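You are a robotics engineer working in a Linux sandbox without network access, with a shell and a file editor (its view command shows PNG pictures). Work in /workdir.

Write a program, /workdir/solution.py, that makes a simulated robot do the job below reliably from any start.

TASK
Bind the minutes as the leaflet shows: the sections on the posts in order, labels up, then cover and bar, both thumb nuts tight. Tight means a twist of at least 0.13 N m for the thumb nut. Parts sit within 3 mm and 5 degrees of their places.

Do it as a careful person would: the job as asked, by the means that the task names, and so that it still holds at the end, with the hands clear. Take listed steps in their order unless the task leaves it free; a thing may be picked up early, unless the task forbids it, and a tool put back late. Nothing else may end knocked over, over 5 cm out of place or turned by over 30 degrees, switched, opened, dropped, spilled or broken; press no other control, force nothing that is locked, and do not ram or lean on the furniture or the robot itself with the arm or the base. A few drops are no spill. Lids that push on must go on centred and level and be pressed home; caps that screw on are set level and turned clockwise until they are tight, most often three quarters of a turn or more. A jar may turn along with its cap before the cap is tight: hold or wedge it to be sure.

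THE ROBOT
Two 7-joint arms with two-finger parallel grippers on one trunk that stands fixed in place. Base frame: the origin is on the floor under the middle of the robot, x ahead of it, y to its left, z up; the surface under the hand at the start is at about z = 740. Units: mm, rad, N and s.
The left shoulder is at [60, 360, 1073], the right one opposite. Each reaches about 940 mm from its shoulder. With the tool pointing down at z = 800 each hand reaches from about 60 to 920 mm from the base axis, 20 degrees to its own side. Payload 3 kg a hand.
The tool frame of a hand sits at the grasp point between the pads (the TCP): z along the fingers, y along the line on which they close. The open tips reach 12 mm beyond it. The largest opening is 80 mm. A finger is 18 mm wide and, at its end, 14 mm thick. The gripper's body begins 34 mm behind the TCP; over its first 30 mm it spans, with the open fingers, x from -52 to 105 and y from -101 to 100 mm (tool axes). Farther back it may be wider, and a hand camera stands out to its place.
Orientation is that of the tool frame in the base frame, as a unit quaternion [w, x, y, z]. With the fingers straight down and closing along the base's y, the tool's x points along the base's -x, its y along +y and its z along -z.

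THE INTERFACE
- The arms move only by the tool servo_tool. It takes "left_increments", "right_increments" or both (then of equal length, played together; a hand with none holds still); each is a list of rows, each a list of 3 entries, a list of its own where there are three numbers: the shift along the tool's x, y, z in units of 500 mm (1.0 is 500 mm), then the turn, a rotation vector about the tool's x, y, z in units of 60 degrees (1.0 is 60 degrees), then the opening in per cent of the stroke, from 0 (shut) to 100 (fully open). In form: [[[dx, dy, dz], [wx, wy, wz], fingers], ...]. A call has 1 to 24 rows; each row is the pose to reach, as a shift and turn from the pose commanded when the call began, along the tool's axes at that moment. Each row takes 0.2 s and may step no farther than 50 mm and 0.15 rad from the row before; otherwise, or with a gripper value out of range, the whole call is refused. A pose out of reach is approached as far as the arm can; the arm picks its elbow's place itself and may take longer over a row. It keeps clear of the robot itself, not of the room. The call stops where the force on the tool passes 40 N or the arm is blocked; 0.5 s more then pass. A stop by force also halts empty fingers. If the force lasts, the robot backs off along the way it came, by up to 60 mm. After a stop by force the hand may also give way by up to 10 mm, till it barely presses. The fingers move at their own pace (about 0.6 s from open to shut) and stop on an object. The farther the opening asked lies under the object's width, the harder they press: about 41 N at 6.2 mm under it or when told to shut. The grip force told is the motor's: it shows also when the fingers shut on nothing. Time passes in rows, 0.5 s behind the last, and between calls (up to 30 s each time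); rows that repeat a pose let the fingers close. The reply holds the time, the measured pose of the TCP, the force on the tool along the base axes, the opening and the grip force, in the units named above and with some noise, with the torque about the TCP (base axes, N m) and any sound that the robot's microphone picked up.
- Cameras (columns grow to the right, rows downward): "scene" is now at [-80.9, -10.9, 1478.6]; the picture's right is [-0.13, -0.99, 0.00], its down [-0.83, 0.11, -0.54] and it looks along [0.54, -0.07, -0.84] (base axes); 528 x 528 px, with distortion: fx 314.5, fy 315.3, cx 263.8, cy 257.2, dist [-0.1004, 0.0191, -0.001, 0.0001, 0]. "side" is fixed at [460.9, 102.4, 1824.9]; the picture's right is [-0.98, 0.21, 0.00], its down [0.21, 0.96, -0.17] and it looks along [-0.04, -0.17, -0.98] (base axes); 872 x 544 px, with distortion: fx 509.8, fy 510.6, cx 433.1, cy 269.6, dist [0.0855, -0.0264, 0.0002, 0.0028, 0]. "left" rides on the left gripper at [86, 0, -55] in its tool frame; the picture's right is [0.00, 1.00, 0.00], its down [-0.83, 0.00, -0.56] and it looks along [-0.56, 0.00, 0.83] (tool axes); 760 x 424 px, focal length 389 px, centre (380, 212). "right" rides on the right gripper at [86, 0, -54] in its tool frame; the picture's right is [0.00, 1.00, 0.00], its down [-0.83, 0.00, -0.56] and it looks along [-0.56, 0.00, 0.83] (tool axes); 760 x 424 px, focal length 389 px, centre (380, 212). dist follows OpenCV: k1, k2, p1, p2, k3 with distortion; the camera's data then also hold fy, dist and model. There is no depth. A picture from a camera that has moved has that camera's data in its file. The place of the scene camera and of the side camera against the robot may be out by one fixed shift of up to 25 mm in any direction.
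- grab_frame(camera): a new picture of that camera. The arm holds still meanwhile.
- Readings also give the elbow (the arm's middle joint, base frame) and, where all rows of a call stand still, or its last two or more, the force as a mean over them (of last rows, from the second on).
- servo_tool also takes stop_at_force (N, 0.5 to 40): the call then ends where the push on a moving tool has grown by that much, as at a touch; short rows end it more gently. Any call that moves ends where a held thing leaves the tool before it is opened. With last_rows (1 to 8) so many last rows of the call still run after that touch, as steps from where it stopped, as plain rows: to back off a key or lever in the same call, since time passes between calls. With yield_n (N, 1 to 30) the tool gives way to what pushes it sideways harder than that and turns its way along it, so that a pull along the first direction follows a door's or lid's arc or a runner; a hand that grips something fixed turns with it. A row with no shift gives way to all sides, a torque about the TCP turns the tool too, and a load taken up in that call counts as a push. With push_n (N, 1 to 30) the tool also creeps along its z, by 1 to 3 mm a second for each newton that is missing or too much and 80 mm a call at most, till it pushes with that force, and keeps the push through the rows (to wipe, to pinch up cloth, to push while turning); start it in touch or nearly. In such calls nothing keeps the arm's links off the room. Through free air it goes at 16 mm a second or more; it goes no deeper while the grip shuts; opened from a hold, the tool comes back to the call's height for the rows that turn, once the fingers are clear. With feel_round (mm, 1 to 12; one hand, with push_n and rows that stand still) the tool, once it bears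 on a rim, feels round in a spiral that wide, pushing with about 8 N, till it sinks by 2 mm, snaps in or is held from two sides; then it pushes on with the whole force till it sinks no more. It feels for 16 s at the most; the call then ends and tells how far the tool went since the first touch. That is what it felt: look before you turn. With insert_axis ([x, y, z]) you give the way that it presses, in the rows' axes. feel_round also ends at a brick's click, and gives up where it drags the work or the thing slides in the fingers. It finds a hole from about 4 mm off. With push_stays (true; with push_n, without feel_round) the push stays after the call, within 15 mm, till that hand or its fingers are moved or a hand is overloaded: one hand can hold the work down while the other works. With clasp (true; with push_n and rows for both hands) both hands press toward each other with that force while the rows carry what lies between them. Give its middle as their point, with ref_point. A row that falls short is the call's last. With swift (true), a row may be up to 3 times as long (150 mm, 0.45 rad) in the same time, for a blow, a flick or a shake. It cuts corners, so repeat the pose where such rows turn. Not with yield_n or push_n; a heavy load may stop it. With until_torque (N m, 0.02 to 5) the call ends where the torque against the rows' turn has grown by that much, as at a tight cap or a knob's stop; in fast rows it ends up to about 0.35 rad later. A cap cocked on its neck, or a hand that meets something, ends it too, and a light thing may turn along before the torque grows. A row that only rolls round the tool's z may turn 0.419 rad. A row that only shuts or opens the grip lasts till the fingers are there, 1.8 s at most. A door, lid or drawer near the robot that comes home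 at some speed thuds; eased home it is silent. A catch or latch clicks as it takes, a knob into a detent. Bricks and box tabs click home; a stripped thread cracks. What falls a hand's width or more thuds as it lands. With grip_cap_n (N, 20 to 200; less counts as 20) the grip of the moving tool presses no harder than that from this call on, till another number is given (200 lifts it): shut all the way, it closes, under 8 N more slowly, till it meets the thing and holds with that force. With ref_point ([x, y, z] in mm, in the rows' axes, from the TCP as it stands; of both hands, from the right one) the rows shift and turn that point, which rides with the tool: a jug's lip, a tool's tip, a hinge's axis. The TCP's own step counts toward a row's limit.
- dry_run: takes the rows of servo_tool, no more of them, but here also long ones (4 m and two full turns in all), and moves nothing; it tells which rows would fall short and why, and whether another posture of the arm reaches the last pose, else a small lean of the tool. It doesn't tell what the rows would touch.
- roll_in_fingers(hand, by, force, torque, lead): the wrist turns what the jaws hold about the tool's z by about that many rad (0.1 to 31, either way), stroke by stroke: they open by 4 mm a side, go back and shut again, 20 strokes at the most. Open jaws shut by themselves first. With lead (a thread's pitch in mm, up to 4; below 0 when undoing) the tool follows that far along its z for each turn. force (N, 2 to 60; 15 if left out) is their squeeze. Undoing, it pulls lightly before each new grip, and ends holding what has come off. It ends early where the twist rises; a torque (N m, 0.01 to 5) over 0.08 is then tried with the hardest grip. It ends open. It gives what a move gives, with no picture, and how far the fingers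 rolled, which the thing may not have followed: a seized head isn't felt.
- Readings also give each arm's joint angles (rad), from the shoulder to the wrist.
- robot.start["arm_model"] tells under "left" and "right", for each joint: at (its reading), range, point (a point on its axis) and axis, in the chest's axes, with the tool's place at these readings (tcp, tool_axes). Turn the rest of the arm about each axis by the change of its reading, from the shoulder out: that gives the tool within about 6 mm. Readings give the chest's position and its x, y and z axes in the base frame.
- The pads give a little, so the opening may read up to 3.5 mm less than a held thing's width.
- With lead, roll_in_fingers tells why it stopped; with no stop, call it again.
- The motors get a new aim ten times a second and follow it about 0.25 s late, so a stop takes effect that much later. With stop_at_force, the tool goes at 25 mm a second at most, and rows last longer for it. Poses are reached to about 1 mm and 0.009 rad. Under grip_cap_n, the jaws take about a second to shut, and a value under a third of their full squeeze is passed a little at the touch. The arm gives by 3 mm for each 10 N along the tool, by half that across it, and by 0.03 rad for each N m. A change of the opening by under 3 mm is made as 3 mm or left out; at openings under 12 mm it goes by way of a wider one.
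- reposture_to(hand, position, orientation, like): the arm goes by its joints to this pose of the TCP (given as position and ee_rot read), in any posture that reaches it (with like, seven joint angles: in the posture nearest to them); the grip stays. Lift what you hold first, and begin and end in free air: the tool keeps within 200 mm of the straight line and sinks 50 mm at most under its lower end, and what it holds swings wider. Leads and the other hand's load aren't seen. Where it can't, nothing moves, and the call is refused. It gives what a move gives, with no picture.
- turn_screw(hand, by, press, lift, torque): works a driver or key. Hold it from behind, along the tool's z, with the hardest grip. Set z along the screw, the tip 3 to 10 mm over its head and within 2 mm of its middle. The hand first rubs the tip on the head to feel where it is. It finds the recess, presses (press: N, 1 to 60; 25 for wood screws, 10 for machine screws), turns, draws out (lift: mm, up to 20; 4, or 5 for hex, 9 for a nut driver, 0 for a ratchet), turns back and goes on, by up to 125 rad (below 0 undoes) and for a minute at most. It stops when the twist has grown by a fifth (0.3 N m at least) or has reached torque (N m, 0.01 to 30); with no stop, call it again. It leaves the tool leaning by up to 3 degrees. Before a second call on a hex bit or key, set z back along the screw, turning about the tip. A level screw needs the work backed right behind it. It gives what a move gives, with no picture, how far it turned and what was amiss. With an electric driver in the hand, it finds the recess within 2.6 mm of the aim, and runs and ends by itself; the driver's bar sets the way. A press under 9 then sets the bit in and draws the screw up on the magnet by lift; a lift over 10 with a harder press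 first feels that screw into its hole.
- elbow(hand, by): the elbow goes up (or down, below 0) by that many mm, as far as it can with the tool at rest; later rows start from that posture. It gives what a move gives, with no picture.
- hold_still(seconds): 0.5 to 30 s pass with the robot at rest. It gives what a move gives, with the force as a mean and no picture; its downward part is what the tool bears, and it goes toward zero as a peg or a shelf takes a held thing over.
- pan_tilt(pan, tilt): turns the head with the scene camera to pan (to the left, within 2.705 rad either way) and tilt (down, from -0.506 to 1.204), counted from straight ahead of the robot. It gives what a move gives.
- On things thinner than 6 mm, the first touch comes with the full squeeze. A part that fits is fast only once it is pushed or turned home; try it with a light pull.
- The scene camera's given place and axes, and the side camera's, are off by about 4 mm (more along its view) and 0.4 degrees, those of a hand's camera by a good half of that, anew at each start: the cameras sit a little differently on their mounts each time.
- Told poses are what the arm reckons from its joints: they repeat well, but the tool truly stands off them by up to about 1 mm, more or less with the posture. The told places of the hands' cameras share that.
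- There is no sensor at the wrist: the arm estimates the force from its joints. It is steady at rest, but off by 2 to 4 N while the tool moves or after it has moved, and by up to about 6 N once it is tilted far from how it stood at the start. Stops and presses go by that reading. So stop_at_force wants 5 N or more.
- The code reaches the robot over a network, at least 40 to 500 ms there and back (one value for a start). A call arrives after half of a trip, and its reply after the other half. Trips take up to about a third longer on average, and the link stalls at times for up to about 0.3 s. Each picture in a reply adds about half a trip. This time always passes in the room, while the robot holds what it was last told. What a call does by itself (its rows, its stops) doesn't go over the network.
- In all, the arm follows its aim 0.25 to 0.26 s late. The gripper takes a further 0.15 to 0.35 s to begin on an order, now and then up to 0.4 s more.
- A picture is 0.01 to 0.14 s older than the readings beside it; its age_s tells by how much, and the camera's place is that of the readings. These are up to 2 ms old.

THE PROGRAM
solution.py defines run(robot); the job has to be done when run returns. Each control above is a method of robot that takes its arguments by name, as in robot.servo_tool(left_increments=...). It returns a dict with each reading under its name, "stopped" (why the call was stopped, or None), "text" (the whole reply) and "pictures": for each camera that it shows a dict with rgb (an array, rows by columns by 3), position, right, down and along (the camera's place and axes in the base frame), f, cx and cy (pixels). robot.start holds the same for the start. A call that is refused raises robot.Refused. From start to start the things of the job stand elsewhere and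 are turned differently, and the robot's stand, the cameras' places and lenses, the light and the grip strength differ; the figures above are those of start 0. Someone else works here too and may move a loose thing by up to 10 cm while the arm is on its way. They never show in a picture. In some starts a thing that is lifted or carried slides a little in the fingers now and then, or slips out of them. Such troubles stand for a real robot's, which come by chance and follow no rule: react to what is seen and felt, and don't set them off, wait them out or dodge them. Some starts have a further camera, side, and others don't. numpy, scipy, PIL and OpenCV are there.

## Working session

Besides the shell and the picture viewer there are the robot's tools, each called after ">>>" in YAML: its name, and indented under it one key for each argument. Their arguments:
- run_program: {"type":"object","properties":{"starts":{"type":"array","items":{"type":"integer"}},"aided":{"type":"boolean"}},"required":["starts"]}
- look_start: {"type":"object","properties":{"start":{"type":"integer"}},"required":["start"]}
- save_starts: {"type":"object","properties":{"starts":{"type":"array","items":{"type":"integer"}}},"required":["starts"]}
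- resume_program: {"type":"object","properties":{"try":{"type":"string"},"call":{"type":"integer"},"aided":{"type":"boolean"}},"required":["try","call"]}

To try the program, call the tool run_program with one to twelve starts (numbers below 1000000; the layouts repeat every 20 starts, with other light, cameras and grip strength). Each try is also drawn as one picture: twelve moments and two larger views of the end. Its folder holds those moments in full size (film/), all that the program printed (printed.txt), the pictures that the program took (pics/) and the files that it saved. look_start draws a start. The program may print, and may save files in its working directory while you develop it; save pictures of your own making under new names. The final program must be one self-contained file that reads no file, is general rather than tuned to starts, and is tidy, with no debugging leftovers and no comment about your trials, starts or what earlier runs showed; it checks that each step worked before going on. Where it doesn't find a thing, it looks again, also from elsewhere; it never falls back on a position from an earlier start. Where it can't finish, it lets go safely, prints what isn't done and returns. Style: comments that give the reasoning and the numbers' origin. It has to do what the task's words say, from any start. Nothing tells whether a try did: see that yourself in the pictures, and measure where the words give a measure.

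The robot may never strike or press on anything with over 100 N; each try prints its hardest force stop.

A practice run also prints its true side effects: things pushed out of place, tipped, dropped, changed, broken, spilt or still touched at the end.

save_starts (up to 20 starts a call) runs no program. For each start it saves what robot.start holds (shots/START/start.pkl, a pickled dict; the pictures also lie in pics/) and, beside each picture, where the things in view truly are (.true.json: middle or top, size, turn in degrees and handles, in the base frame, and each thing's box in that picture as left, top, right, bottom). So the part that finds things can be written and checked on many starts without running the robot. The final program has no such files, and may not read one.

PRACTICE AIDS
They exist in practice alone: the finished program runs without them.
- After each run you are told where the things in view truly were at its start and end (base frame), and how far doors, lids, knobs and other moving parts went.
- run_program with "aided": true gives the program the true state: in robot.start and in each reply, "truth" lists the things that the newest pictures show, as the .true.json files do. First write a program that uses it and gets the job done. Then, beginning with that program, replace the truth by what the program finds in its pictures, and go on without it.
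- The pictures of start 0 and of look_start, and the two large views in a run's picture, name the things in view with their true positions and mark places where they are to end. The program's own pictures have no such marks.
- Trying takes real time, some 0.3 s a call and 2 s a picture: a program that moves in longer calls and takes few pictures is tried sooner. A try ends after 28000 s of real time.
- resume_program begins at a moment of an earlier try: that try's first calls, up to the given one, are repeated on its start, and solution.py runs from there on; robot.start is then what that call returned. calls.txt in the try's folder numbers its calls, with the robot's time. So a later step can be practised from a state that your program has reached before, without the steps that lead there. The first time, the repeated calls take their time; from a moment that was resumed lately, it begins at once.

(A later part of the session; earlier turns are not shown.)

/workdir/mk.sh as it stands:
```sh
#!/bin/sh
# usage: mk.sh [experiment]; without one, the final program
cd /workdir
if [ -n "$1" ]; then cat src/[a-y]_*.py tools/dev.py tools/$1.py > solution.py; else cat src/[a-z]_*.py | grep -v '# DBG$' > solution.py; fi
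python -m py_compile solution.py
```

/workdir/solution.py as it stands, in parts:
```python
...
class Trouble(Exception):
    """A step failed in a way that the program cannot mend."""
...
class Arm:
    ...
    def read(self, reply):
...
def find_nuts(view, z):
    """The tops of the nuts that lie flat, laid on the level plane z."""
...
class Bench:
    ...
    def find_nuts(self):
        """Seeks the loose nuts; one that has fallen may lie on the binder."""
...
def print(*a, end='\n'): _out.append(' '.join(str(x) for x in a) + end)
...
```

```bash
cd /workdir && cat src/g_nuts.py src/z_run.py
```

```text
class Job(Threading):
    """The bar and the nuts, and the whole job in its order."""

    def set_down(self, spot):
        """Puts what the left hand holds down, with the TCP at `spot`."""
        hand = self.left
        hand.travel(spot + 12 * Z, hand.R, self.floor + LOW)
        hand.lift(-11.5, step=4.0, settle=1, stop_at_force=10)
        hand.release(hand.opening + 16)
        hand.lift(40)

    def sink_on_posts(self, touch):
        """Lowers the held part by 4.6 mm from `touch`, where it meets the tips' level. If it bears
        on a tip instead, it feels round for the hole. Returns whether it is on."""
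        hand = self.left
        hand.go(touch + 3 * Z, step=8.0, settle=2, stop_at_force=12)
        hand.go(touch - 4.6 * Z, step=1.0, settle=1, stop_at_force=12)
        print("sunk", hand.p_now - touch, hand.force)  # DBG
        if hand.p_now[2] > touch[2] - 2:
            hand.play([(hand.p, hand.R)] * 2, push_n=8, feel_round=4)
            hand.sync()
            print("felt", hand.p_now - touch, hand.reply["text"][-300:])  # DBG
        return hand.p_now[2] < touch[2] - 2

    # ------------------------------------------------------------ bar

    def see_pair(self, view, guess, find, reach):
        """The frame between two holes or tips that lie level at the height of `guess`, or None."""
        found = [find(view, point, reach) for point in guess.points(PAIR)]
        a, b = view.on_plane(np.array([pixel for pixel, _ in found]), guess.origin)
        print("pair", guess.local((a + b) / 2).round(1), round(np.linalg.norm(b - a), 1), [round(s, 2) for _, s in found])  # DBG
        if min(score for _, score in found) < 0.4 or abs(np.linalg.norm(b - a) - POST_GAP) > 1.5:
            return None
        return Frame((a + b) / 2, np.degrees(np.arctan2(*(b - a)[1::-1])))

    def pick_bar(self):
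        """Takes the bar between its holes. Returns the TCP's place in the bar's frame, or None."""
        hand = self.left
        hand.asked = BAR[1] + 14
        B = self.see_pair(self.look_close(self.bar.origin, self.bar.R @ DOWN), self.bar, find_hole, 5.0)
        if B is None:
            return None
        hand.go(B.at(0, 0, 20), B.R @ DOWN)
        hand.go(B.at(0, 0, 4.5), step=8.0, settle=3, stop_at_force=10)
        if not hand.grip(BAR[1]):
            hand.release(BAR[1] + 14)
            return None
        grip = B.local(hand.p_now) * [1, 0, 1]          # the closing fingers centre the bar
        hand.lift(70, step=15.0)
        return grip

    def lay_bar(self):
        hand = self.left
        for attempt in range(6):
            if attempt:
                self.find_bar()
                self.measure_posts()
            close = self.look_close(self.posts.origin, self.posts.R @ DOWN)
            self.posts = P = self.see_pair(close, self.posts, find_tip, 3.0) or self.posts
            try:
                grip = self.pick_bar()
                if grip is None:
                    continue
                touch = P.at(*grip) + BAR_T * Z
                hand.travel(touch + 20 * Z, P.R @ DOWN, self.floor + LOW)
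                if not self.sink_on_posts(touch):
                    self.set_down(self.rests.at(*grip))
                    continue
                hand.release(BAR[1] + 16)
                hand.lift(50)
            except Dropped:
                print("DROPPED")  # DBG
            hand.asked = 80.0
            if self.bar_is_on():
                self.bar = None
                return
        raise Trouble("the bar did not go on the posts")

    def bar_is_on(self):
        view = self.measure_posts()
        strips = find_bars(view, self.floor + self.stack + BAR_T)
        return any(np.linalg.norm(self.posts.local(strip.origin)[:2]) < 5
                   and abs(strip.yaw - self.posts.yaw) < 4 for strip in strips)

    # ------------------------------------------------------------ nuts

    def pick_nut(self, top):
        """Takes a loose nut. Returns the way from its top to the TCP, or None."""
        hand, others = self.left, [other for other in self.nuts if other is not top]
        R = next((R for R in self.nut_grips(top, others)[:25] if hand.reaches(top, R)), None)
        if R is None:
            raise Trouble("a thumb nut lies out of reach")
        hand.asked = 2 * NUT_R + 16
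        top = self.see_nut(self.look_close(top, R), top)
        if top is None:
            return None
        hand.go(top + 20 * Z)
        hand.go(top + NUT_GRIP * Z, step=8.0, settle=3, stop_at_force=10)
        if not hand.grip(2 * NUT_R):
            hand.release(2 * NUT_R + 16)
            return None
        grip = hand.p_now - top
        grip -= R[:, 1] * (grip @ R[:, 1])              # the closing fingers centre the nut
        print("nut grip", hand.opening, grip, hand.reply["left_grasp_force"])  # DBG
        self.nuts = others
        hand.go(np.r_[hand.p[:2], self.floor + LOW], step=15.0)
        return grip

    def put_nut_aside(self, grip):
        """Sets the held nut down on the free board beyond the bar."""
        spots = [self.rests.at(x, y, NUT_H - BAR_TOP) for y in (100, 150) for x in (0, -65, 65)]
        spot = next(s for s in spots if all(np.linalg.norm(s - top) > 60 for top in self.nuts))
        self.set_down(spot + grip)
        self.nuts.append(spot)

    def clear_nuts(self):
        """Moves nuts out of the back's way and from beside the bar's middle."""
        for _ in range(8):
            in_way = [top for top, (x, y, _) in zip(self.nuts, self.rests.local(self.nuts))
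                      if (abs(x) < 135 and y < 0) or np.hypot(x, y) < 55]
            if not in_way:
                return
            try:
                grip = self.pick_nut(in_way[0])
                if grip is not None:
                    self.put_nut_aside(grip)
                    continue
            except Dropped:
                print("DROPPED")  # DBG
            self.find_nuts()
        raise Trouble("a thumb nut could not be moved out of the way")

    def set_nut(self, end):
        """Sets a nut on one post, where it sinks by 4.5 mm to the thread's start. Returns that tip."""
        hand = self.left
        for attempt in range(6):
            if attempt:
                self.measure_posts()
            if attempt or not self.nuts:
                self.find_nuts()
            try:
                grip = self.pick_nut(self.nuts[0])
                if grip is None:
                    continue
                tip = self.posts.points(PAIR)[end]
                view = self.look_close(tip, hand.R)
                pixel, score = find_tip(view, tip, 4.0)
                print("tip", view.on_plane(pixel, tip) - tip, round(score, 2))  # DBG
                tip = view.on_plane(pixel, tip)
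                if score > 0.4 and not hand.go(tip + grip + (NUT_H + 12) * Z):
                    if self.sink_on_posts(tip + grip + NUT_H * Z):
                        hand.release(2 * NUT_R + 14)
                        self.nut_on[end] = True
                        return tip
                self.put_nut_aside(grip)
            except Dropped:
                print("DROPPED")  # DBG
        raise Trouble("a thumb nut did not go on its post")

    def stroke(self, axis):
        """One clockwise stroke of 240 degrees about `axis`. So long a stroke keeps the loose binder
        from creeping away. Returns whether the nut was between the fingers."""
        hand = self.left

        def roll(*yaws):
            return hand.follow([(hand.p, self.home.R @ rot(Z, yaw) @ DOWN) for yaw in yaws], turn=0.4)
        if roll(-70, 50):
            return False
        # At 32 N the pads slip on the knurl at about 0.27 N m: well tight, and safe for the thread.
        hand.fingers(0.0, grip_cap_n=32)
        if abs(hand.opening - 2 * NUT_R) > 4 or hand.go(axis) or roll(-70, -190):
            return False
        gripped = abs(hand.opening - 2 * NUT_R) < 4
        hand.fingers(2 * NUT_R + 14)
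        return gripped

    def is_tight(self):
        """Single readings of the twist are too rough, so the robot's own test tries the nut."""
        hand = self.left
        hand.go(hand.p, self.home.R @ ACROSS, turn=0.4)
        hand.read(self.robot.roll_in_fingers(hand="left", by=1.0, force=20, torque=TIGHT + 0.04, lead=0.8))
        hand.sync()
        print("tight", hand.reply["stopped"], [l for l in hand.reply["text"].split("\n") if "rolled" in l])  # DBG
        return "rose to the torque" in (hand.reply["stopped"] or "")

    def screw_down(self, end, tip):
        """The thread takes six and a half turns, or ten strokes; from then on the nut is tried."""
        hand, strokes = self.left, 0
        above = (self.stack + BAR_T + NUT_H + 4.5 - POST_H) * Z     # the pads hold the nut all the way down
        hand.go(tip + above, self.home.R @ ACROSS, step=5.0)
        for _ in range(20):
            if self.stroke(tip + above):
                strokes += 1
                if strokes >= 10 and self.is_tight():
                    self.leave_nut()
                    return
            else:
                hand.release(2 * NUT_R + 24)
                self.leave_nut()
                tip = self.see_set_nut(end)
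                hand.asked = 2 * NUT_R + 14
                hand.travel(tip + above, self.home.R @ ACROSS, self.floor + LOW, step=15.0)
        raise Trouble("a thumb nut did not get tight")

    def leave_nut(self):
        hand = self.left
        hand.follow([(hand.p + 50 * Z, hand.R), (hand.p + 50 * Z, self.home.R @ ACROSS)], grip_cap_n=200)

    def see_set_nut(self, end):
        """Finds the binder anew, then the nut on one of its posts. Returns that post's tip."""
        self.find_binder()
        tip = self.posts.points(PAIR)[end]
        top = tip + 6 * Z                               # halfway between a loose nut's top and a tight one's
        view = self.look_from(self.left, top + 150 * Z, top, self.posts.R @ Y, self.floor + 200, settle=3)
        seen, score = fit_nut(view, top, 12.0)
        if score < 0.25:
            raise Trouble("a thumb nut is not on its post")
        self.posts = Frame(self.posts.origin + seen - top, self.posts.yaw)
        return tip + seen - top

    # ------------------------------------------------------------ all of it

    def prepare(self):
        self.left.fingers(80.0)
        for _ in range(3):
            self.find_binder()
            if self.calibrate():
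                break
        else:
            raise Trouble("the posts could not be measured")
        self.home = self.posts
        order = self.read_order()
        print(order)  # DBG
        self.find_bar()
        self.rests = self.bar
        self.find_nuts()
        self.clear_nuts()
        self.read_rack()
        self.measure_posts()
        return order

    def steps(self):
        """Does the job, and yields the name of each step when it is done."""
        for colour in self.prepare():
            print("---", colour)  # DBG
            self.bind(colour)
        yield "the sections"
        self.bind("navy")
        self.park(self.right)
        self.push_home()
        yield "the cover"
        self.lay_bar()
        yield "the bar"
        for end, name in enumerate(("the first thumb nut", "the second thumb nut")):
            self.screw_down(end, self.set_nut(end))
            yield name

    def clear_hands(self):
        """Sets down what is still held where the hand is, opens, and moves both hands away."""
        for hand in (self.left, self.right):
            try:
                if hand.holding:
                    hand.go(np.r_[hand.p[:2], self.floor + FINGER_TIP], step=10.0, stop_at_force=6)
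            except Dropped:
                pass
            hand.release(min(hand.opening + 16, 80.0))
            self.park(hand)


def run(robot):
    job = Job(robot)
    left = ["the sections", "the cover", "the bar", "the first thumb nut", "the second thumb nut"]
    try:
        for step in job.steps():
            left.remove(step)
        print("The minutes are bound and both thumb nuts are tight.")
    except (Trouble, robot.Refused) as why:
        print(f"Stopped: {why}. Not done: {', '.join(left)}.")
    finally:
        try:
            job.clear_hands()
        except (Trouble, robot.Refused) as why:
            print(f"The hands may not be clear: {why}.")
```

```bash
cd /workdir && cat src/b_see.py src/c_find.py
```

```text
# ---------------------------------------------------------------- outlines

def circle(centre, radius, axes=np.eye(3), count=48):
    a = np.linspace(0, 2 * np.pi, count, endpoint=False)
    return centre + radius * (np.outer(np.cos(a), axes[:, 0]) + np.outer(np.sin(a), axes[:, 1]))


def outline(view, points, count=72):
    """Evenly spaced pixels round the silhouette of a convex body, and their outward normals."""
    hull = cv2.convexHull(view.project(points).astype(np.float32))[:, 0].astype(float)
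    hull = np.vstack([hull, hull[:1]])
    run = np.r_[0, np.cumsum(np.linalg.norm(np.diff(hull, axis=0), axis=1))]
    s = np.linspace(0, run[-1], count, endpoint=False)
    pixels = np.column_stack([np.interp(s, run, hull[:, k]) for k in (0, 1)])
    along = np.roll(pixels, -1, 0) - np.roll(pixels, 1, 0)
    normals = along[:, ::-1] * [1, -1] / np.linalg.norm(along, axis=1)[:, None]
    return pixels, normals * np.sign(np.sum(normals * (pixels - pixels.mean(0))))


def colours_at(image, pixels):
    flat = np.asarray(pixels, float).reshape(-1, 2)[:, ::-1].T
    found = [ndimage.map_coordinates(image[..., k], flat, order=1, mode="nearest") for k in range(3)]
    return np.stack(found, -1).reshape(np.shape(pixels)[:-1] + (3,))


def outline_score(image, pixels, normals, shifts):
    """How well an outline fits at each shift, from 0 to 1: a step across it, calm just outside."""
    at = pixels + np.asarray(shifts, float)[..., None, :]
    inner, outer, near, far = (colours_at(image, at + t * normals) for t in (-1.0, 1.0, 3.0, 8.0))
    step, *unrest = (np.linalg.norm(outer - other, axis=-1) for other in (inner, near, far))
    return np.mean(step / (step + 0.8 * sum(unrest) + 8.0), -1)


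def fit_outline(image, pixels, normals, reach):
    """The shift in pixels, at most `reach`, that lays an outline on the picture's edges, and its score."""
    grid = np.stack(np.mgrid[-reach:reach + 1, -reach:reach + 1], -1).reshape(-1, 2).astype(float)
    scores = outline_score(image, pixels, normals, grid)
    shift, score = grid[np.argmax(scores)], float(scores.max())
    # To a fraction of a pixel: along each normal, the edge is where the colour has gone half the
    # way from the outside's. Blur makes things look a little larger or smaller, so the size is free.
    t, fit = np.arange(3.0, -1.6, -0.25), np.r_[shift, 0.0]
    for _ in range(3):
        across = colours_at(image, pixels[:, None] + fit[:2] + (t + fit[2])[:, None] * normals[:, None])
        change = np.linalg.norm(across - across[:, :3].mean(1, keepdims=True), axis=-1)
        change = np.maximum.accumulate(change, axis=1) + 1e-6 * np.arange(len(t))
        edge = np.array([np.interp(c[-1] / 2, c, t) for c in change])
        trust = change[:, -1] / (change[:, -1] + 12.0)
        fit = fit + least_squares(lambda s: np.r_[trust * (normals @ s[:2] + s[2] - edge), 0.5 * (fit[2] + s[2])],
                                  np.zeros(3), loss="soft_l1", f_scale=0.3).x
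    return fit[:2], score


# ---------------------------------------------------------------- finding the parts

def patches(view, mask, z):
    """The mask's patches laid on the level plane z, each as (frame, length, width, filled share)."""
    mask = cv2.morphologyEx(mask.astype(np.uint8), cv2.MORPH_OPEN, np.ones((3, 3), np.uint8))
    for contour in cv2.findContours(mask, cv2.RETR_EXTERNAL, cv2.CHAIN_APPROX_NONE)[0]:
        if len(contour) < 20 or view.ray(contour[:, 0])[:, 2].max() > -0.2:
            continue
        points = view.on_plane(contour[:, 0], z * Z)[:, :2].astype(np.float32)
        middle, (a, b), yaw = cv2.minAreaRect(points)
        yaw = (yaw + (0 if a >= b else 90) + 90) % 180 - 90
        yield Frame([*middle, z], yaw), max(a, b), min(a, b), cv2.contourArea(points) / max(a * b, 1)


# The direction of each colour in the plane of tint(), in degrees; they lie 26 or more apart.
HUES = {"red": -15, "orange": -58, "yellow": -84, "green": -128, "blue": 151, "purple": 48, "navy": 100}


def hue_gaps(red, blue):
    """Degrees between a tint and each of HUES, along the last axis."""
    hue = np.degrees(np.arctan2(blue, red))[..., None]
    return np.abs((hue - np.array(list(HUES.values())) + 180) % 360 - 180)


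def coloured(red, blue, colour, level):
    """Where tints are of one of HUES, and stronger than `level`."""
    nearest = np.argmin(hue_gaps(red, blue), -1)
    return (nearest == list(HUES).index(colour)) & (np.hypot(red, blue) > level)


def sheet_masks(view, colour):
    """Masks of a sheet's colour, at several levels since light and cameras differ. Navy is too
    weak a colour for a steady hue; the blue section has far less red in it."""
    if colour == "navy":
        return ((view.blue > level) & (view.red > -0.5) for level in (0.12, 0.05, 0.2, -0.02))
    return (coloured(view.red, view.blue, colour, level) for level in (0.5, 0.35, 0.65, 0.25))


def find_spine(view, colour, z):
    """The middle of the left long edge of a sheet that lies level, as a frame. A section is 6 mm
    shorter than the cover, and its tab makes it 9 mm wider."""
    for mask in sheet_masks(view, colour):
        for frame, length, width, filled in patches(view, mask, z):
            if abs(length - PLATE[0]) < 14 and abs(width - PLATE[1]) < 14 and filled > 0.8:
                return Frame(frame.at(0, width / 2), frame.yaw)
    return None


def lies_flat(view, top, colour):
    """Whether a sheet lies on the posts with its label up. `top` is the frame between the posts
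    where its upper face should be; a sheet that hangs 4 mm higher seems to end short of the spine."""
    def colours(xs, ys):
        return view.sample(top.points([[[x, y, 0] for x in xs] for y in ys]), cv2.blur(view.smooth, (7, 1)))
    face = colours(range(-100, 101, 5), range(-132, -19, 4))
    own = np.nanmedian(tint(face), (0, 1))
    label = np.mean(face.min(-1) > 1.5 * np.nanmedian(face.min(-1)))        # a fifth of the face
    # Glare changes the colour along the spine, so each place there is compared with its neighbour.
    inner, outer = colours((-80, -70, -60, -20, 0, 20, 60, 70, 80), (3.0, 9.5)) + 4.0
    at_spine = np.mean(np.abs(np.log(outer / inner)).max(1) < 0.15)
    print("flat", own, round(label, 2), round(at_spine, 2))  # DBG
    return hue_gaps(*own)[list(HUES).index(colour)] < 35 and label > 0.06 and at_spine > 0.7


def find_bars(view, z):
    """What may be the bar: grey strips, lighter than the board and less yellow than the rests."""
    grey = (np.abs(view.red) < 0.25) & (view.blue > -0.25) & (view.blue < 0.12)
    for level in np.median(view.light) * np.array([1.3, 1.15, 1.5, 1.0, 1.8, 2.3]):
        for frame, length, width, filled in patches(view, grey & (view.light > level), z):
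            if abs(length - BAR[0]) < 14 and abs(width - BAR[1]) < 6 and filled > 0.75:
                yield frame


def pixels_per_mm(view, point):
    return view.f[0] / ((point - view.position) @ view.axes[:, 2])


def find_hole(view, centre, reach_mm, radius=HOLE_R, axes=np.eye(3)):
    """The pixel of a round hole's middle, sought round the guess `centre`, and the fit's score."""
    pixels, normals = outline(view, circle(centre, radius, axes), 36)
    shift, score = fit_outline(view.smooth, pixels, normals, int(np.ceil(reach_mm * pixels_per_mm(view, centre))))
    return view.project(centre) + shift, score


def find_tip(view, top, reach_mm, stripes=None):
    """The same for the top of a post, by the silhouette of its bright, threaded end. Edges behind
    it that run in the direction `stripes`, such as a label's, are taken out of the picture first."""
    body = np.vstack([circle(top, POST_TOP_R), circle(top - POST_CHAMFER * Z, POST_R),
                      circle(top - 8 * Z, POST_R)])
    pixels, normals = outline(view, body)
    aim, image = view.project(top), view.smooth
    keep = normals @ unit(view.project(top - Z) - aim) < 0.35
    if stripes is not None:
        step, size = view.project(top + stripes) - aim, image.shape[1::-1]
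        beside = [cv2.warpAffine(image, np.column_stack([np.eye(2), mm * step]), size) for mm in (-13, -7, 7, 13)]
        image = image - np.median(beside + [image], 0)
    shift, score = fit_outline(image, pixels[keep], normals[keep],
                               int(np.ceil(reach_mm * pixels_per_mm(view, top))))
    return aim + shift, score


def fit_nut(view, top, reach_mm):
    """The middle of a nut's top face near the guess `top`, and the fit's score. It is 0 unless
    there is a yellowish disc with a dark hole."""
    for reach in (reach_mm, 1.5):
        pixels, normals = outline(view, np.vstack([circle(top, NUT_R), circle(top - NUT_H * Z, NUT_R)]))
        aim = view.project(top)
        keep = normals @ (view.project(top - Z) - aim) <= 0.02
        hole = outline(view, circle(top, NUT_HOLE_R), 24)
        shift, score = fit_outline(view.smooth, np.vstack([pixels[keep], hole[0]]),
                                   np.vstack([normals[keep], hole[1]]),
                                   int(np.ceil(reach * pixels_per_mm(view, top))))
        top = view.on_plane(aim + shift, top)
    face = view.sample(circle(top, 0.6 * NUT_R)[None], view.smooth)[0]
    middle = view.sample(circle(top, 0.7)[None], view.smooth)[0]
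    is_nut = np.mean(tint(face)[:, 1] < -0.3) > 0.9 and middle.mean() < 0.8 * face.mean()
    return top, score * is_nut


def find_nuts(view, z):
    """The tops of the nuts that lie flat, laid on the level plane z."""
    found, brass = [], (view.blue < -0.55) & (view.red > 0.0) & (view.red < 0.5)
    for frame, length, width, _ in patches(view, brass, z):
        if 16 < width < 36 and length < 56:
            top, score = fit_nut(view, frame.origin, 10.0)
            if score > 0.2 and all(np.linalg.norm(top - other) > NUT_R for other in found):
                found.append(top)
    return found


def triangulate(views, pixels):
    """The point nearest to the rays through one pixel of each view."""
    across = [np.eye(3) - np.outer(d, d) for d in (unit(v.ray(at)) for v, at in zip(views, pixels))]
    return np.linalg.solve(sum(across), sum(a @ v.position for a, v in zip(across, views)))


def sheet_rim(view, colour, foot):
    """Pixels round the largest patch of a sheet's colour, leaving out the leaflet behind `foot`."""
    rows, columns = np.indices(view.light.shape)
    before = foot.local(view.on_plane(np.dstack([columns, rows]), foot.origin))[..., 0] < 30
    mask = next(sheet_masks(view, colour)) & before
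    if colour != "navy" and mask.any():
        level = 0.6 * np.percentile(np.hypot(view.red, view.blue)[mask], 90)
        mask = coloured(view.red, view.blue, colour, level) & before
    mask = cv2.morphologyEx(mask.astype(np.uint8), cv2.MORPH_OPEN, np.ones((3, 3), np.uint8))
    contours = cv2.findContours(mask, cv2.RETR_EXTERNAL, cv2.CHAIN_APPROX_NONE)[0]
    rim = max(contours, key=cv2.contourArea, default=np.zeros((0, 1, 2)))[::4, 0]
    return rim[np.all((rim > 1) & (rim < np.array(mask.shape[::-1]) - 2), 1)]


def fit_sheet(views, rims, size):
    """Lays a rectangle in space on a sheet's rims in several views. Returns its middle, its axes
    (z up), and the share of the rims that fits. Rim inside it counts less: that may be hidden."""
    corners = np.array([[-1, -1, 0], [1, -1, 0], [1, 1, 0], [-1, 1, 0]]) * [*size, 0] / 2

    def miss(q):
        points, beyond = q[:3] + Rotation.from_euler("xyz", q[3:]).apply(corners), []
        for view, rim in zip(views, rims):
            at = view.project(points)
            normals = np.array([unit(side[::-1] * [1, -1]) for side in np.roll(at, -1, 0) - at])
            normals *= np.sign(np.sum(normals * (at - at.mean(0))))
            beyond.append((rim @ normals.T - np.sum(at * normals, 1)).max(1) + 0.5)
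        beyond = np.concatenate(beyond)
        return np.where(beyond > 0, beyond, beyond / 2)

    def solve(q):
        for loss, scale in (("soft_l1", 3.0), ("cauchy", 1.0)):
            fit = least_squares(miss, q, loss=loss, f_scale=scale, x_scale=[1] * 3 + [0.01] * 3, max_nfev=60)
            q = fit.x
        return fit
    start = triangulate(views, [rim.mean(0) for rim in rims])
    fit = min((solve(np.r_[start, tilt, 0, 0]) for tilt in (0.0, -0.8, 0.8, 1.57)), key=lambda fit: fit.cost)
    axes = Rotation.from_euler("xyz", fit.x[3:]).as_matrix()
    x, z = axes[:, 0] * np.sign(axes[0, 0]), axes[:, 2] * np.sign(axes[2, 2])
    return fit.x[:3], np.column_stack([x, np.cross(z, x), z]), np.mean(np.abs(fit.fun) < 1.5)


def shows_label(view, middle, axes):
    """Whether the white label shows on a sheet's upper face; it lies 20 to 70 mm from the middle."""
    xs, ys = np.meshgrid(np.arange(25.0, 66.0, 4), np.arange(-30.0, 31.0, 4))
    one, other = (view.sample(middle + np.dstack([x, ys, 0 * x]) @ axes.T, view.smooth).min(-1) for x in (xs, -xs))
    return np.median(one) > 1.5 * np.median(other)


def fit_pair(view, pixels, middle, axes):
    """Two holes or tips from their pixels. Their known gap gives the distance; they may be turned
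    about the z of `axes`. Returns their middle and that turn in degrees."""
    def miss(q):
        return (view.project(q[:3] + PAIR @ (axes @ rot(Z, q[3])).T) - pixels).ravel()
    q = least_squares(miss, np.r_[middle, 0.0]).x
    return q[:3], float(q[3])


def read_leaflet(view, foot):
    """The sections' colours in the leaflet's order, or None. `foot` is a frame on the line before
    which the leaflet stands. Each step draws the new sheet in full colour, the older ones pale."""
    rows, columns = np.indices(view.light.shape)
    pixels = np.dstack([columns, rows])
    behind = foot.local(view.on_plane(pixels, foot.at(0, 0, SECTION_HEIGHT + 15)))[..., 0] > -25
    strength, name = np.hypot(view.red, view.blue), np.argmin(hue_gaps(view.red, view.blue), -1)
    places = []
    for k in range(SECTIONS):
        mask = behind & (name == k) & (strength > 0.3)
        if mask.sum() < 200:
            return None
        mask = ndimage.binary_opening(mask & (strength > 0.7 * np.percentile(strength[mask], 90)))
        labels, count = ndimage.label(mask)
        largest = labels == 1 + np.argmax(np.bincount(labels.ravel(), minlength=2)[1:])
        if count == 0 or largest.sum() < 150:
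            return None
        page = view.on_plane(pixels[largest].mean(0), foot.at(40), foot.R @ LEAFLET_NORMAL)
        places.append(foot.local(page)[1:] * [-1, 1])          # to the right and up, for a reader
    # The six steps fill two rows of three; the page may stand askew, so find the rows' slope first.
    def rows_at(turn):
        turned = np.array(places) @ rot(Z, turn)[:2, :2]
        by_height = np.argsort(-turned[:, 1]).reshape(2, 3)
        spread = np.ptp(turned[by_height, 1], axis=1).max()
        return spread, [k for row in by_height for k in row[np.argsort(turned[row, 0])]]
    spread, order = min(rows_at(turn) for turn in range(-25, 26))
    return [list(HUES)[k] for k in order] if spread < 20 else None


def edge_map(view, frame, reach_x, reach_y, navy=False):
    """How well the top edge of an upright sheet fits at each place of a level frame, from 0 to 1.
    A section shows its white pages there, the cover its navy. Returns ys, xs and the map."""
    length, width = (PLATE[0], PLATE_T) if navy else (SECTION_LENGTH, SECTION_T)
    half = int(length / 4)
    xs = 2.0 * np.arange(-half - reach_x // 2, half + reach_x // 2 + 1)
    ys = 0.5 * np.arange(-2 * reach_y - 20, 2 * reach_y + 21)
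    grid = frame.points(np.dstack([*np.meshgrid(xs, ys), np.zeros((len(ys), len(xs)))]))
    level = view.sample(grid, 100 * view.blue if navy else view.smooth.min(-1))
    side = int(width + 3)
    ridge = np.nan_to_num(np.minimum(level - np.roll(level, side, 0), level - np.roll(level, -side, 0)))
    ridge = np.maximum(ridge, 0) / (np.abs(ridge) + 12.0)
    fit = ndimage.uniform_filter(ndimage.uniform_filter1d(ridge, 3, 0), (int(2 * width) - 3, 2 * half + 1))
    return ys[20:-20], xs[half:-half], fit[20:-20, half:-half]


def find_edge(view, guess, reach_x, reach_y, navy=False):
    """The frame at the middle of one sheet's top edge, and the fit's score."""
    best = None
    for turn in (0.0, -1.0, 1.0):
        frame = Frame(guess.origin, guess.yaw + turn)
        ys, xs, fit = edge_map(view, frame, reach_x, reach_y, navy)
        i, j = np.unravel_index(np.argmax(fit), fit.shape)
        if best is None or fit[i, j] > best[1] + 0.02:
            best = Frame(frame.at(xs[j], ys[i]), frame.yaw), float(fit[i, j])
    return best


def find_edges(view, guess):
    """The top edges of all sections in the rack, the nearest to the binder first."""
    best = 0.0, []
    for turn in np.arange(-12.0, 12.1, 1.0):
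        frame = Frame(guess.origin, guess.yaw + turn)
        ys, xs, fit = edge_map(view, frame, 100, 220)
        profile = fit.max(1)
        peaks = np.flatnonzero((profile == ndimage.maximum_filter1d(profile, 81)) & (profile > 0.3))
        peaks = np.sort(peaks[np.argsort(-profile[peaks])[:SECTIONS]])[::-1]
        if profile[peaks].sum() > best[0]:
            best = profile[peaks].sum(), [Frame(frame.at(xs[np.argmax(fit[i])], ys[i]), frame.yaw) for i in peaks]
    return best[1]


def face_and_tab(view, edge):
    """From the label's side: the tint of a section's face, and the x of its index tab's middle."""
    xs = np.arange(-100.0, 101.0, 2.0)
    face, above = (view.sample(edge.points([[[x, SECTION_T / 2, z] for x in xs] for z in zs]), view.smooth)
                   for zs in ((-6, -9, -12), (5, 6.5, 8)))
    colour = np.nanmedian(tint(face).reshape(-1, 2), 0)
    gap = np.nan_to_num(np.linalg.norm(tint(above) - colour, axis=-1).mean(0), nan=1.0)
    return colour, xs[np.argmin(ndimage.uniform_filter1d(gap, int(TAB_WIDTH / 2), mode="constant", cval=1.0))]
```

```bash
cd /workdir && cat tools/dev.py; echo ------; cat tools/x6.py; echo ------; cat tools/x9.py; echo ------; cat tools/x10.py; echo -----; cat tools/lg.py; cat tools/al.py; cat tools/mont.py; ls -la runs/043_*/*.pkl runs/044_*/*.pkl
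```

```text
import pickle, traceback
def save(job, tag):
    d = {k: v for k, v in job.__dict__.items() if k not in ('robot', 'left', 'right') and not callable(v)}
    enc = lambda v: ('F', v.origin, v.yaw) if isinstance(v, Frame) else {k: enc(x) for k, x in v.items()} if isinstance(v, dict) else tuple(enc(x) for x in v) if isinstance(v, tuple) else v
    d = enc(d); d['arms'] = [(a.p, a.R, a.asked, a.mount) for a in (job.left, job.right)]
    pickle.dump(d, open(tag + '.pkl', 'wb'))
    print('saved', tag, 'clock', job.robot.hold_still(seconds=0.5)['clock'])
def restore(robot, path):
    job = Job(robot); d = pickle.load(open(path, 'rb'))
    dec = lambda v: (Frame(v[1], v[2]) if len(v) == 3 and isinstance(v[0], str) and v[0] == 'F' else tuple(dec(x) for x in v)) if isinstance(v, tuple) else {k: dec(x) for k, x in v.items()} if isinstance(v, dict) else v
    for a, s in zip((job.left, job.right), d.pop('arms')): a.p, a.R, a.asked, a.mount = s
    job.__dict__.update(dec(d))
    if hasattr(job, 'top'): job.tops = [job.top]
    return job
def T(arm, name):
    return [(t['centre'], t.get('yaw'), t.get('tilt'), t.get('foot_top_z')) for t in arm.reply.get('truth', []) if name in t['name']]
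np.set_printoptions(precision=2, suppress=True, linewidth=200)
class Logged:
    def __init__(s, robot): s._r = robot; s.log = []; s.start = robot.start; s.Refused = robot.Refused; s.n = 0
    def __getattr__(s, name):
        f = getattr(s._r, name)
        def g(**kw):
            r = f(**kw); s.n += 1
            fr = traceback.extract_stack()[:-1]
            where = [x.name for x in fr if x.name not in ('play', 'follow', 'go', 'travel', 'run', 'do', '<module>', 'lift', 'fingers', 'look')][-2:]
            s.log.append(dict(n=s.n, name=name, where=where, kw={k: v for k, v in kw.items() if 'incr' not in k}, reply={k: v for k, v in r.items() if k not in ('pictures',)}))
            if r.get('stopped') or 'sound' in r.get('text', '') or 'heard' in r.get('text', ''): print('!!', s.n, where[-1], str(r.get('stopped'))[:90], [l for l in r['text'].split('\n') if 'sound' in l or 'heard' in l])
            return r
        return g
    def dump(s): pickle.dump(s.log, open('log.pkl', 'wb'))
import builtins
_out = []
def print(*a, end='\n'): _out.append(' '.join(str(x) for x in a) + end)
def restore_any(robot):
    import glob
    best = None
    for f in glob.glob('/workdir/runs/*/end.pkl') + glob.glob('/workdir/runs/*/drop_*.pkl'):
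        a = pickle.load(open(f, 'rb'))['arms']
        e = np.linalg.norm(a[0][0] - robot.start['left_position']) + np.linalg.norm(a[1][0] - robot.start['right_position'])
        if best is None or e < best[0]: best = e, f
    print('state', best)
    return restore(robot, best[1])
def finish(robot, tail=900):
    robot.dump(); open('out.txt', 'w').write(''.join(_out)); builtins.print(''.join(_out)[-tail:])
def true_sheet(job, colour, reply=None):
    reply = reply or job.robot.log[-1]['reply']
    t = [x for x in reply.get('truth', []) if (colour if colour != 'navy' else 'cover') in x['name']]
    return t[0] if t else None
------
def run(robot):
    robot = Logged(robot); job = Job(robot)
    try:
        for s in job.steps(): print('STEP', s, robot.n)
        print('DONE')
        job.left.asked = 80.; job.left.travel(*job.watch_pose(), job.floor + 120); job.left.look()
    except Exception as e:
        print('FAILED at call', robot.n, traceback.format_exc()[-300:])
    try: save(job, 'end')
    except Exception as e: builtins.print(e)
    try: job.clear_hands()
    except Exception as e: print('clear', repr(e))
    robot.dump()
    open('out.txt', 'w').write(''.join(_out)); builtins.print(''.join(_out)[-300:])
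------
def run(robot):
    robot = Logged(robot); job = Job(robot)
    rng = np.random.default_rng(int(np.sum(robot.start['pictures']['left']['rgb'].astype(np.int64))) % 2**31)
    hand = job.right; play = hand.play; st = dict(y=None); lines = []
    def play2(poses, openings=None, **o):
        if st['y'] is not None and hand.holding:
            for n, (p, R) in enumerate(poses):
                tilt = np.degrees(angle_between(R, job.rack.R @ DOWN))
                if job.rack.local(p)[1] + tilt > st['y']:
                    lines.append(f"\n{st['c']} y{job.rack.local(p)[1]:.0f} t{tilt:.0f}"); st['y'] = None
                    m = min(len(poses), n + 4); hand.holding = False
                    play(poses[:m], [0.] * n + [20.] * (m - n))
                    save(job, 'drop_' + st['c']); lines.append(f'@{robot.n}')
                    raise Dropped
        return play(poses, openings, **o)
    hand.play = play2
    fs = job.find_sheet
    def find_sheet(colour):
        m, A, up = fs(colour); l = job.rack.local(m)
        lines.append(f"{'U' if up else 'D'}({l[1]:.0f},{l[2]:.0f},{np.degrees(np.arctan2(-A[1, 2], A[2, 2])):.0f})")
        return m, A, up
    job.find_sheet = find_sheet
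    try:
        for i, colour in enumerate(job.prepare() + ['navy']):
            y0 = job.rack.local(job.slots[colour][0].origin)[1]
            st['c'] = job.colour = colour; st['y'] = rng.uniform(y0 + 5, 10 if y0 < -20 and rng.uniform() < .5 else 215) - 20 * (i != 2)
            st['y'] = max(st['y'], y0 + 4)
            job.bind(colour); lines.append('ok')
    except Exception as e:
        lines.append(f'FAILED {robot.n} ' + traceback.format_exc()[-150:])
    save(job, 'end')
    finish(robot, 1); builtins.print(' '.join(lines), ''.join(_out).count('HOOK FAILED'), 'hook fails')
------
def brief():
    keep = ('sheet', 'label', 'off', 'touch', 'tipped', 'HOOK', 'DROP', 'BOUND', 'FAIL', 'edge', 'Trouble', '  File', 'fell', 'NO ')
    L = ''.join(_out).split('\n')
    return '\n'.join(l.replace('stopped in row', '').replace('(right hand)', '') for l in L if l.startswith(keep) or 'Error' in l or 'Trouble' in l)
def run(robot):
    robot = Logged(robot); job = restore_any(robot)
    c = getattr(job, 'colour', None) or [c for c in ('orange', 'purple', 'blue', 'green', 'yellow', 'red', 'navy') if c in job.slots][0]
    try:
        job.right.holding = False
        job.bind(c, 1); print('BOUND', c, robot.n)
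    except Exception as e:
        print('FAILED at call', robot.n, traceback.format_exc()[-400:])
    finish(robot, 1); builtins.print(brief()[-1200:])
-----
import sys,pickle,numpy as np
d=sys.argv[1]; a,b=int(sys.argv[2]),int(sys.argv[3]); side=sys.argv[4]; names=sys.argv[5:]
for e in pickle.load(open(d+'/log.pkl','rb')):
    if a<=e['n']<=b:
        r=e['reply']
        t=[(x['name'].split()[-1][:4],[int(v) for v in x['centre']],x.get('yaw'),x.get('tilt')) for x in r.get('truth',[]) if any(n in x['name'] for n in names) and 'centre' in x]
        print(e['n'],e['name'][:5],e['where'][-1],r.get('clock'),r.get(side+'_position'),r.get(side+'_force'),r.get(side+'_opening'),str(r.get('stopped') or '')[:40],*t)
import sys,glob; sys.path.insert(0,'/workdir/tools')
from pk import *
for _f in sorted(glob.glob('/workdir/src/[a-y]_*.py')): exec(compile(open(_f).read(),_f,'exec'))
np.set_printoptions(precision=2,suppress=True,linewidth=200)
import json
from PIL import Image
def lp(f,mount=np.zeros(6)):
    f=f.replace('.png',''); j=json.load(open(f+'.json')); j['rgb']=np.array(Image.open(f+'.png').convert('RGB')); return View(j,mount)
def overlay(v,uv,pts,half=(20,25),k=6):
    u,w=np.round(uv).astype(int)
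    im=cv2.resize(np.pad(v.rgb,((80,80),(80,80),(0,0)))[w+80-half[1]:w+80+half[1],u+80-half[0]:u+80+half[0]],None,fx=k,fy=k,interpolation=cv2.INTER_NEAREST)
    for q in pts: cv2.circle(im,tuple(np.round((q-[u-half[0],w-half[1]]+.5)*k).astype(int).tolist()),1,(0,255,255),-1)
    return im
def tipline(v,top,uv):
    body=np.vstack([circle(top,POST_TOP_R),circle(top-POST_CHAMFER*Z,POST_R),circle(top-8*Z,POST_R)])
    return outline(v,body,40)[0]+uv-v.project(top)
import pickle,os
def logof(d): return pickle.load(open(d+'/log.pkl','rb'))
def grabs(d):
    """(log entry, png file) for each grab_frame; matched by camera position order"""
    L=[e for e in logof(d) if e['name']=='grab_frame']
    fs=sorted((f for f in glob.glob(d+'/pics/*.png') if not os.path.basename(f).startswith('000')),key=lambda f:int(os.path.basename(f).split('_')[0]))
    assert len(L)==len(fs),(len(L),len(fs))
    return list(zip(L,fs))
def truth(e,name): return [t for t in e['reply'].get('truth',[]) if name in t['name']]
import sys
from PIL import Image
import numpy as np
# usage: mont.py out cols gain files...
out,cols,gain=sys.argv[1],int(sys.argv[2]),float(sys.argv[3]); fs=sys.argv[4:]
ims=[Image.open(f).convert('RGB') for f in fs]
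w=max(i.width for i in ims);h=max(i.height for i in ims)
W=Image.new('RGB',(w*cols,h*((len(ims)+cols-1)//cols)))
for k,i in enumerate(ims):
    a=np.array(i)
    a=(255*(a/255.)**(1/gain)).astype(np.uint8)
    W.paste(Image.fromarray(a),((k%cols)*w,(k//cols)*h))
W.save(out)
-rw-r--r-- 1 agent agent       0 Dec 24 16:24 runs/043_start115/drop_orange.pkl
-rw-r--r-- 1 agent agent       0 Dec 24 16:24 runs/043_start115/end.pkl
-rw-r--r-- 1 agent agent       0 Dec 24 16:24 runs/043_start116/drop_orange.pkl
-rw-r--r-- 1 agent agent       0 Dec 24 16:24 runs/043_start116/end.pkl
-rw-r--r-- 1 agent agent       0 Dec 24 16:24 runs/043_start118/drop_orange.pkl
-rw-r--r-- 1 agent agent       0 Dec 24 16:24 runs/043_start118/end.pkl
-rw-r--r-- 1 agent agent       0 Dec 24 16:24 runs/043_start119/drop_orange.pkl
-rw-r--r-- 1 agent agent       0 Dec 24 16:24 runs/043_start119/end.pkl
-rw-r--r-- 1 agent agent       0 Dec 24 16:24 runs/043_start126/drop_orange.pkl
-rw-r--r-- 1 agent agent       0 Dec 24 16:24 runs/043_start126/end.pkl
-rw-r--r-- 1 agent agent       0 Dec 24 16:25 runs/043_start127/drop_orange.pkl
-rw-r--r-- 1 agent agent       0 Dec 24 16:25 runs/043_start127/end.pkl
-rw-r--r-- 1 agent agent    1827 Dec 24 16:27 runs/044_start115/drop_orange.pkl
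-rw-r--r-- 1 agent agent    1737 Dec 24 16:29 runs/044_start115/drop_purple.pkl
-rw-r--r-- 1 agent agent    1737 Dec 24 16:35 runs/044_start115/end.pkl
-rw-r--r-- 1 agent agent 1073641 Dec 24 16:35 runs/044_start115/log.pkl
-rw-r--r-- 1 agent agent    1827 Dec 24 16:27 runs/044_start118/drop_orange.pkl
-rw-r--r-- 1 agent agent    1827 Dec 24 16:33 runs/044_start118/end.pkl
-rw-r--r-- 1 agent agent  904017 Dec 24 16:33 runs/044_start118/log.pkl
-rw-r--r-- 1 agent agent    1827 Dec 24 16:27 runs/044_start119/drop_orange.pkl
-rw-r--r-- 1 agent agent    1827 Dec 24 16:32 runs/044_start119/end.pkl
-rw-r--r-- 1 agent agent  633699 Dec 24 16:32 runs/044_start119/log.pkl
-rw-r--r-- 1 agent agent    1827 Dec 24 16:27 runs/044_start126/drop_orange.pkl
-rw-r--r-- 1 agent agent    1737 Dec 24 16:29 runs/044_start126/drop_purple.pkl
-rw-r--r-- 1 agent agent    1737 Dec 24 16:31 runs/044_start126/end.pkl
-rw-r--r-- 1 agent agent  648015 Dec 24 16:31 runs/044_start126/log.pkl
```

```bash
cd /workdir && rm runs/043_*/end.pkl runs/043_*/drop_*.pkl && ./mk.sh && wc -l solution.py
```

```text
Sorry: IndentationError: expected an indented block after 'except' statement on line 1265 (solution.py, line 1266)
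```

>>> run_program:
  starts: [200,201,207]

```text
start 200: the program crashed; ended at 0 s after 0 calls; force stops 0; side effects: none; picture: runs/048_start200/film.png
truly, at the start (base frame, mm): orange section middle [408.0, -268.0, 829.0], turned 41.0 degrees; purple section middle [408.0, -385.0, 829.0], turned 40.0 degrees; blue section middle [408.0, -190.0, 829.0], turned 40.0 degrees; green section middle [408.0, -307.0, 829.0], turned 39.0 degrees; yellow section middle [408.0, -229.0, 829.0], turned 38.0 degrees; red section middle [408.0, -346.0, 829.0], turned 38.0 degrees; binder cover middle [408.0, -424.0, 825.0], turned -52.0 degrees; clamp bar middle [418.0, 160.0, 763.0], turned -90.0 degrees; thumb nut middle [484.0, 328.0, 756.0], turned 1.0 degrees; thumb nut middle [319.0, 235.0, 756.0], turned 61.0 degrees; binder back middle [423.0, -30.0, 774.0], turned -90.0 degrees; white plug middle [585.0, -604.0, 747.0], turned -90.0 degrees; binding board middle [388.0, -50.0, 764.0], turned -90.0 degrees; white lead middle [494.0, -640.0, 743.0]; loudspeaker middle [713.0, -600.0, 816.0], turned -90.0 degrees; white plug middle [585.0, -676.0, 747.0], turned -90.0 degrees
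truly, at the end (base frame, mm): orange section middle [408.0, -268.0, 829.0], turned 41.0 degrees; purple section middle [408.0, -385.0, 829.0], turned 40.0 degrees; blue section middle [408.0, -190.0, 829.0], turned 40.0 degrees; green section middle [408.0, -307.0, 829.0], turned 39.0 degrees; yellow section middle [408.0, -229.0, 829.0], turned 38.0 degrees; red section middle [408.0, -346.0, 829.0], turned 38.0 degrees; binder cover middle [408.0, -424.0, 825.0], turned -52.0 degrees; clamp bar middle [418.0, 160.0, 763.0], turned -90.0 degrees; thumb nut middle [484.0, 328.0, 756.0], turned 1.0 degrees; thumb nut middle [319.0, 235.0, 756.0], turned 61.0 degrees; binder back middle [423.0, -30.0, 774.0], turned -90.0 degrees; white plug middle [585.0, -604.0, 747.0], turned -90.0 degrees; binding board middle [388.0, -50.0, 764.0], turned -90.0 degrees; white lead middle [494.0, -640.0, 743.0]; loudspeaker middle [713.0, -600.0, 816.0], turned -90.0 degrees; white plug middle [585.0, -676.0, 747.0], turned -90.0 degrees
Traceback (most recent call last):
  File "solution.py", line 1266
    hand.asked = 80.0
    ^^^^
IndentationError: expected an indented block after 'except' statement on line 1265

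start 201: the program crashed; ended at 0 s after 0 calls; force stops 0; side effects: none; picture: runs/048_start201/film.png
truly, at the start (base frame, mm): orange section middle [558.0, -168.0, 829.0], turned 39.0 degrees; purple section middle [558.0, -285.0, 829.0], turned 38.0 degrees; blue section middle [558.0, -90.0, 829.0], turned 37.0 degrees; green section middle [558.0, -207.0, 829.0], turned 37.0 degrees; yellow section middle [558.0, -129.0, 829.0], turned 36.0 degrees; red section middle [558.0, -246.0, 829.0], turned 36.0 degrees; binder cover middle [558.0, -324.0, 825.0], turned -52.0 degrees; clamp bar middle [568.0, 260.0, 763.0], turned -90.0 degrees; thumb nut middle [691.0, 250.0, 756.0], turned 149.0 degrees; thumb nut middle [435.0, 351.0, 756.0], turned 85.0 degrees; binder back middle [573.0, 70.0, 774.0], turned -90.0 degrees; binder leaflet middle [821.0, -41.0, 873.0], turned -93.0 degrees; binding board middle [538.0, 50.0, 764.0], turned -90.0 degrees; white lead middle [644.0, -540.0, 743.0]; white plug middle [735.0, -504.0, 747.0], turned -90.0 degrees; white plug middle [735.0, -576.0, 747.0], turned -90.0 degrees
truly, at the end (base frame, mm): orange section middle [558.0, -168.0, 829.0], turned 39.0 degrees; purple section middle [558.0, -285.0, 829.0], turned 38.0 degrees; blue section middle [558.0, -90.0, 829.0], turned 37.0 degrees; green section middle [558.0, -207.0, 829.0], turned 37.0 degrees; yellow section middle [558.0, -129.0, 829.0], turned 36.0 degrees; red section middle [558.0, -246.0, 829.0], turned 36.0 degrees; binder cover middle [558.0, -324.0, 825.0], turned -52.0 degrees; clamp bar middle [568.0, 260.0, 763.0], turned -90.0 degrees; thumb nut middle [691.0, 250.0, 756.0], turned 149.0 degrees; thumb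 nut middle [435.0, 351.0, 756.0], turned 85.0 degrees; binder back middle [573.0, 70.0, 774.0], turned -90.0 degrees; binder leaflet middle [821.0, -41.0, 873.0], turned -93.0 degrees; binding board middle [538.0, 50.0, 764.0], turned -90.0 degrees; white lead middle [644.0, -540.0, 743.0]; white plug middle [735.0, -504.0, 747.0], turned -90.0 degrees; white plug middle [735.0, -576.0, 747.0], turned -90.0 degrees
Traceback (most recent call last):
  File "solution.py", line 1266
    hand.asked = 80.0
    ^^^^
IndentationError: expected an indented block after 'except' statement on line 1265

start 207: the program crashed; ended at 0 s after 0 calls; force stops 0; side effects: none; picture: runs/048_start207/film.png
truly, at the start (base frame, mm): orange section middle [608.0, -268.0, 829.0], turned 37.0 degrees; purple section middle [608.0, -385.0, 829.0], turned 36.0 degrees; blue section middle [608.0, -190.0, 829.0], turned 36.0 degrees; green section middle [608.0, -307.0, 829.0], turned 35.0 degrees; yellow section middle [608.0, -229.0, 829.0], turned 34.0 degrees; red section middle [608.0, -346.0, 829.0], turned 34.0 degrees; binder cover middle [608.0, -424.0, 825.0], turned -49.0 degrees; clamp bar middle [618.0, 160.0, 763.0], turned -90.0 degrees; thumb nut middle [689.0, 273.0, 756.0], turned 86.0 degrees; thumb nut middle [606.0, 212.0, 756.0], turned 91.0 degrees; binder back middle [623.0, -30.0, 774.0], turned -90.0 degrees; binding board middle [588.0, -50.0, 764.0], turned -90.0 degrees; binder leaflet middle [897.0, -32.0, 873.0], turned -100.0 degrees; white lead middle [694.0, -640.0, 743.0]
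truly, at the end (base frame, mm): orange section middle [608.0, -268.0, 829.0], turned 37.0 degrees; purple section middle [608.0, -385.0, 829.0], turned 36.0 degrees; blue section middle [608.0, -190.0, 829.0], turned 36.0 degrees; green section middle [608.0, -307.0, 829.0], turned 35.0 degrees; yellow section middle [608.0, -229.0, 829.0], turned 34.0 degrees; red section middle [608.0, -346.0, 829.0], turned 34.0 degrees; binder cover middle [608.0, -424.0, 825.0], turned -49.0 degrees; clamp bar middle [618.0, 160.0, 763.0], turned -90.0 degrees; thumb nut middle [689.0, 273.0, 756.0], turned 86.0 degrees; thumb nut middle [606.0, 212.0, 756.0], turned 91.0 degrees; binder back middle [623.0, -30.0, 774.0], turned -90.0 degrees; binding board middle [588.0, -50.0, 764.0], turned -90.0 degrees; binder leaflet middle [897.0, -32.0, 873.0], turned -100.0 degrees; white lead middle [694.0, -640.0, 743.0]
Traceback (most recent call last):
  File "solution.py", line 1266
    hand.asked = 80.0
    ^^^^
IndentationError: expected an indented block after 'except' statement on line 1265
```

```bash
cd /workdir && python - <<'E'
import re
p='src/g_nuts.py'; s=open(p).read()
s=s.replace('''            except Dropped:
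                print("DROPPED")  # DBG
            hand.asked = 80.0''','''            except Dropped:
                print("DROPPED")  # DBG
                pass                                    # it may have fallen on to the posts
            hand.asked = 80.0''')
s=s.replace('''            except Dropped:
                print("DROPPED")  # DBG
            self.find_nuts()''','''            except Dropped:
                print("DROPPED")  # DBG
                pass
            self.find_nuts()''')
s=s.replace('''            except Dropped:
                print("DROPPED")  # DBG
        raise Trouble("a thumb nut did not go''','''            except Dropped:
                print("DROPPED")  # DBG
                continue
        raise Trouble("a thumb nut did not go''')
open(p,'w').write(s)
E
./mk.sh && echo BUILT && python -m pyflakes solution.py 2>/dev/null | head
```

```text
BUILT
```

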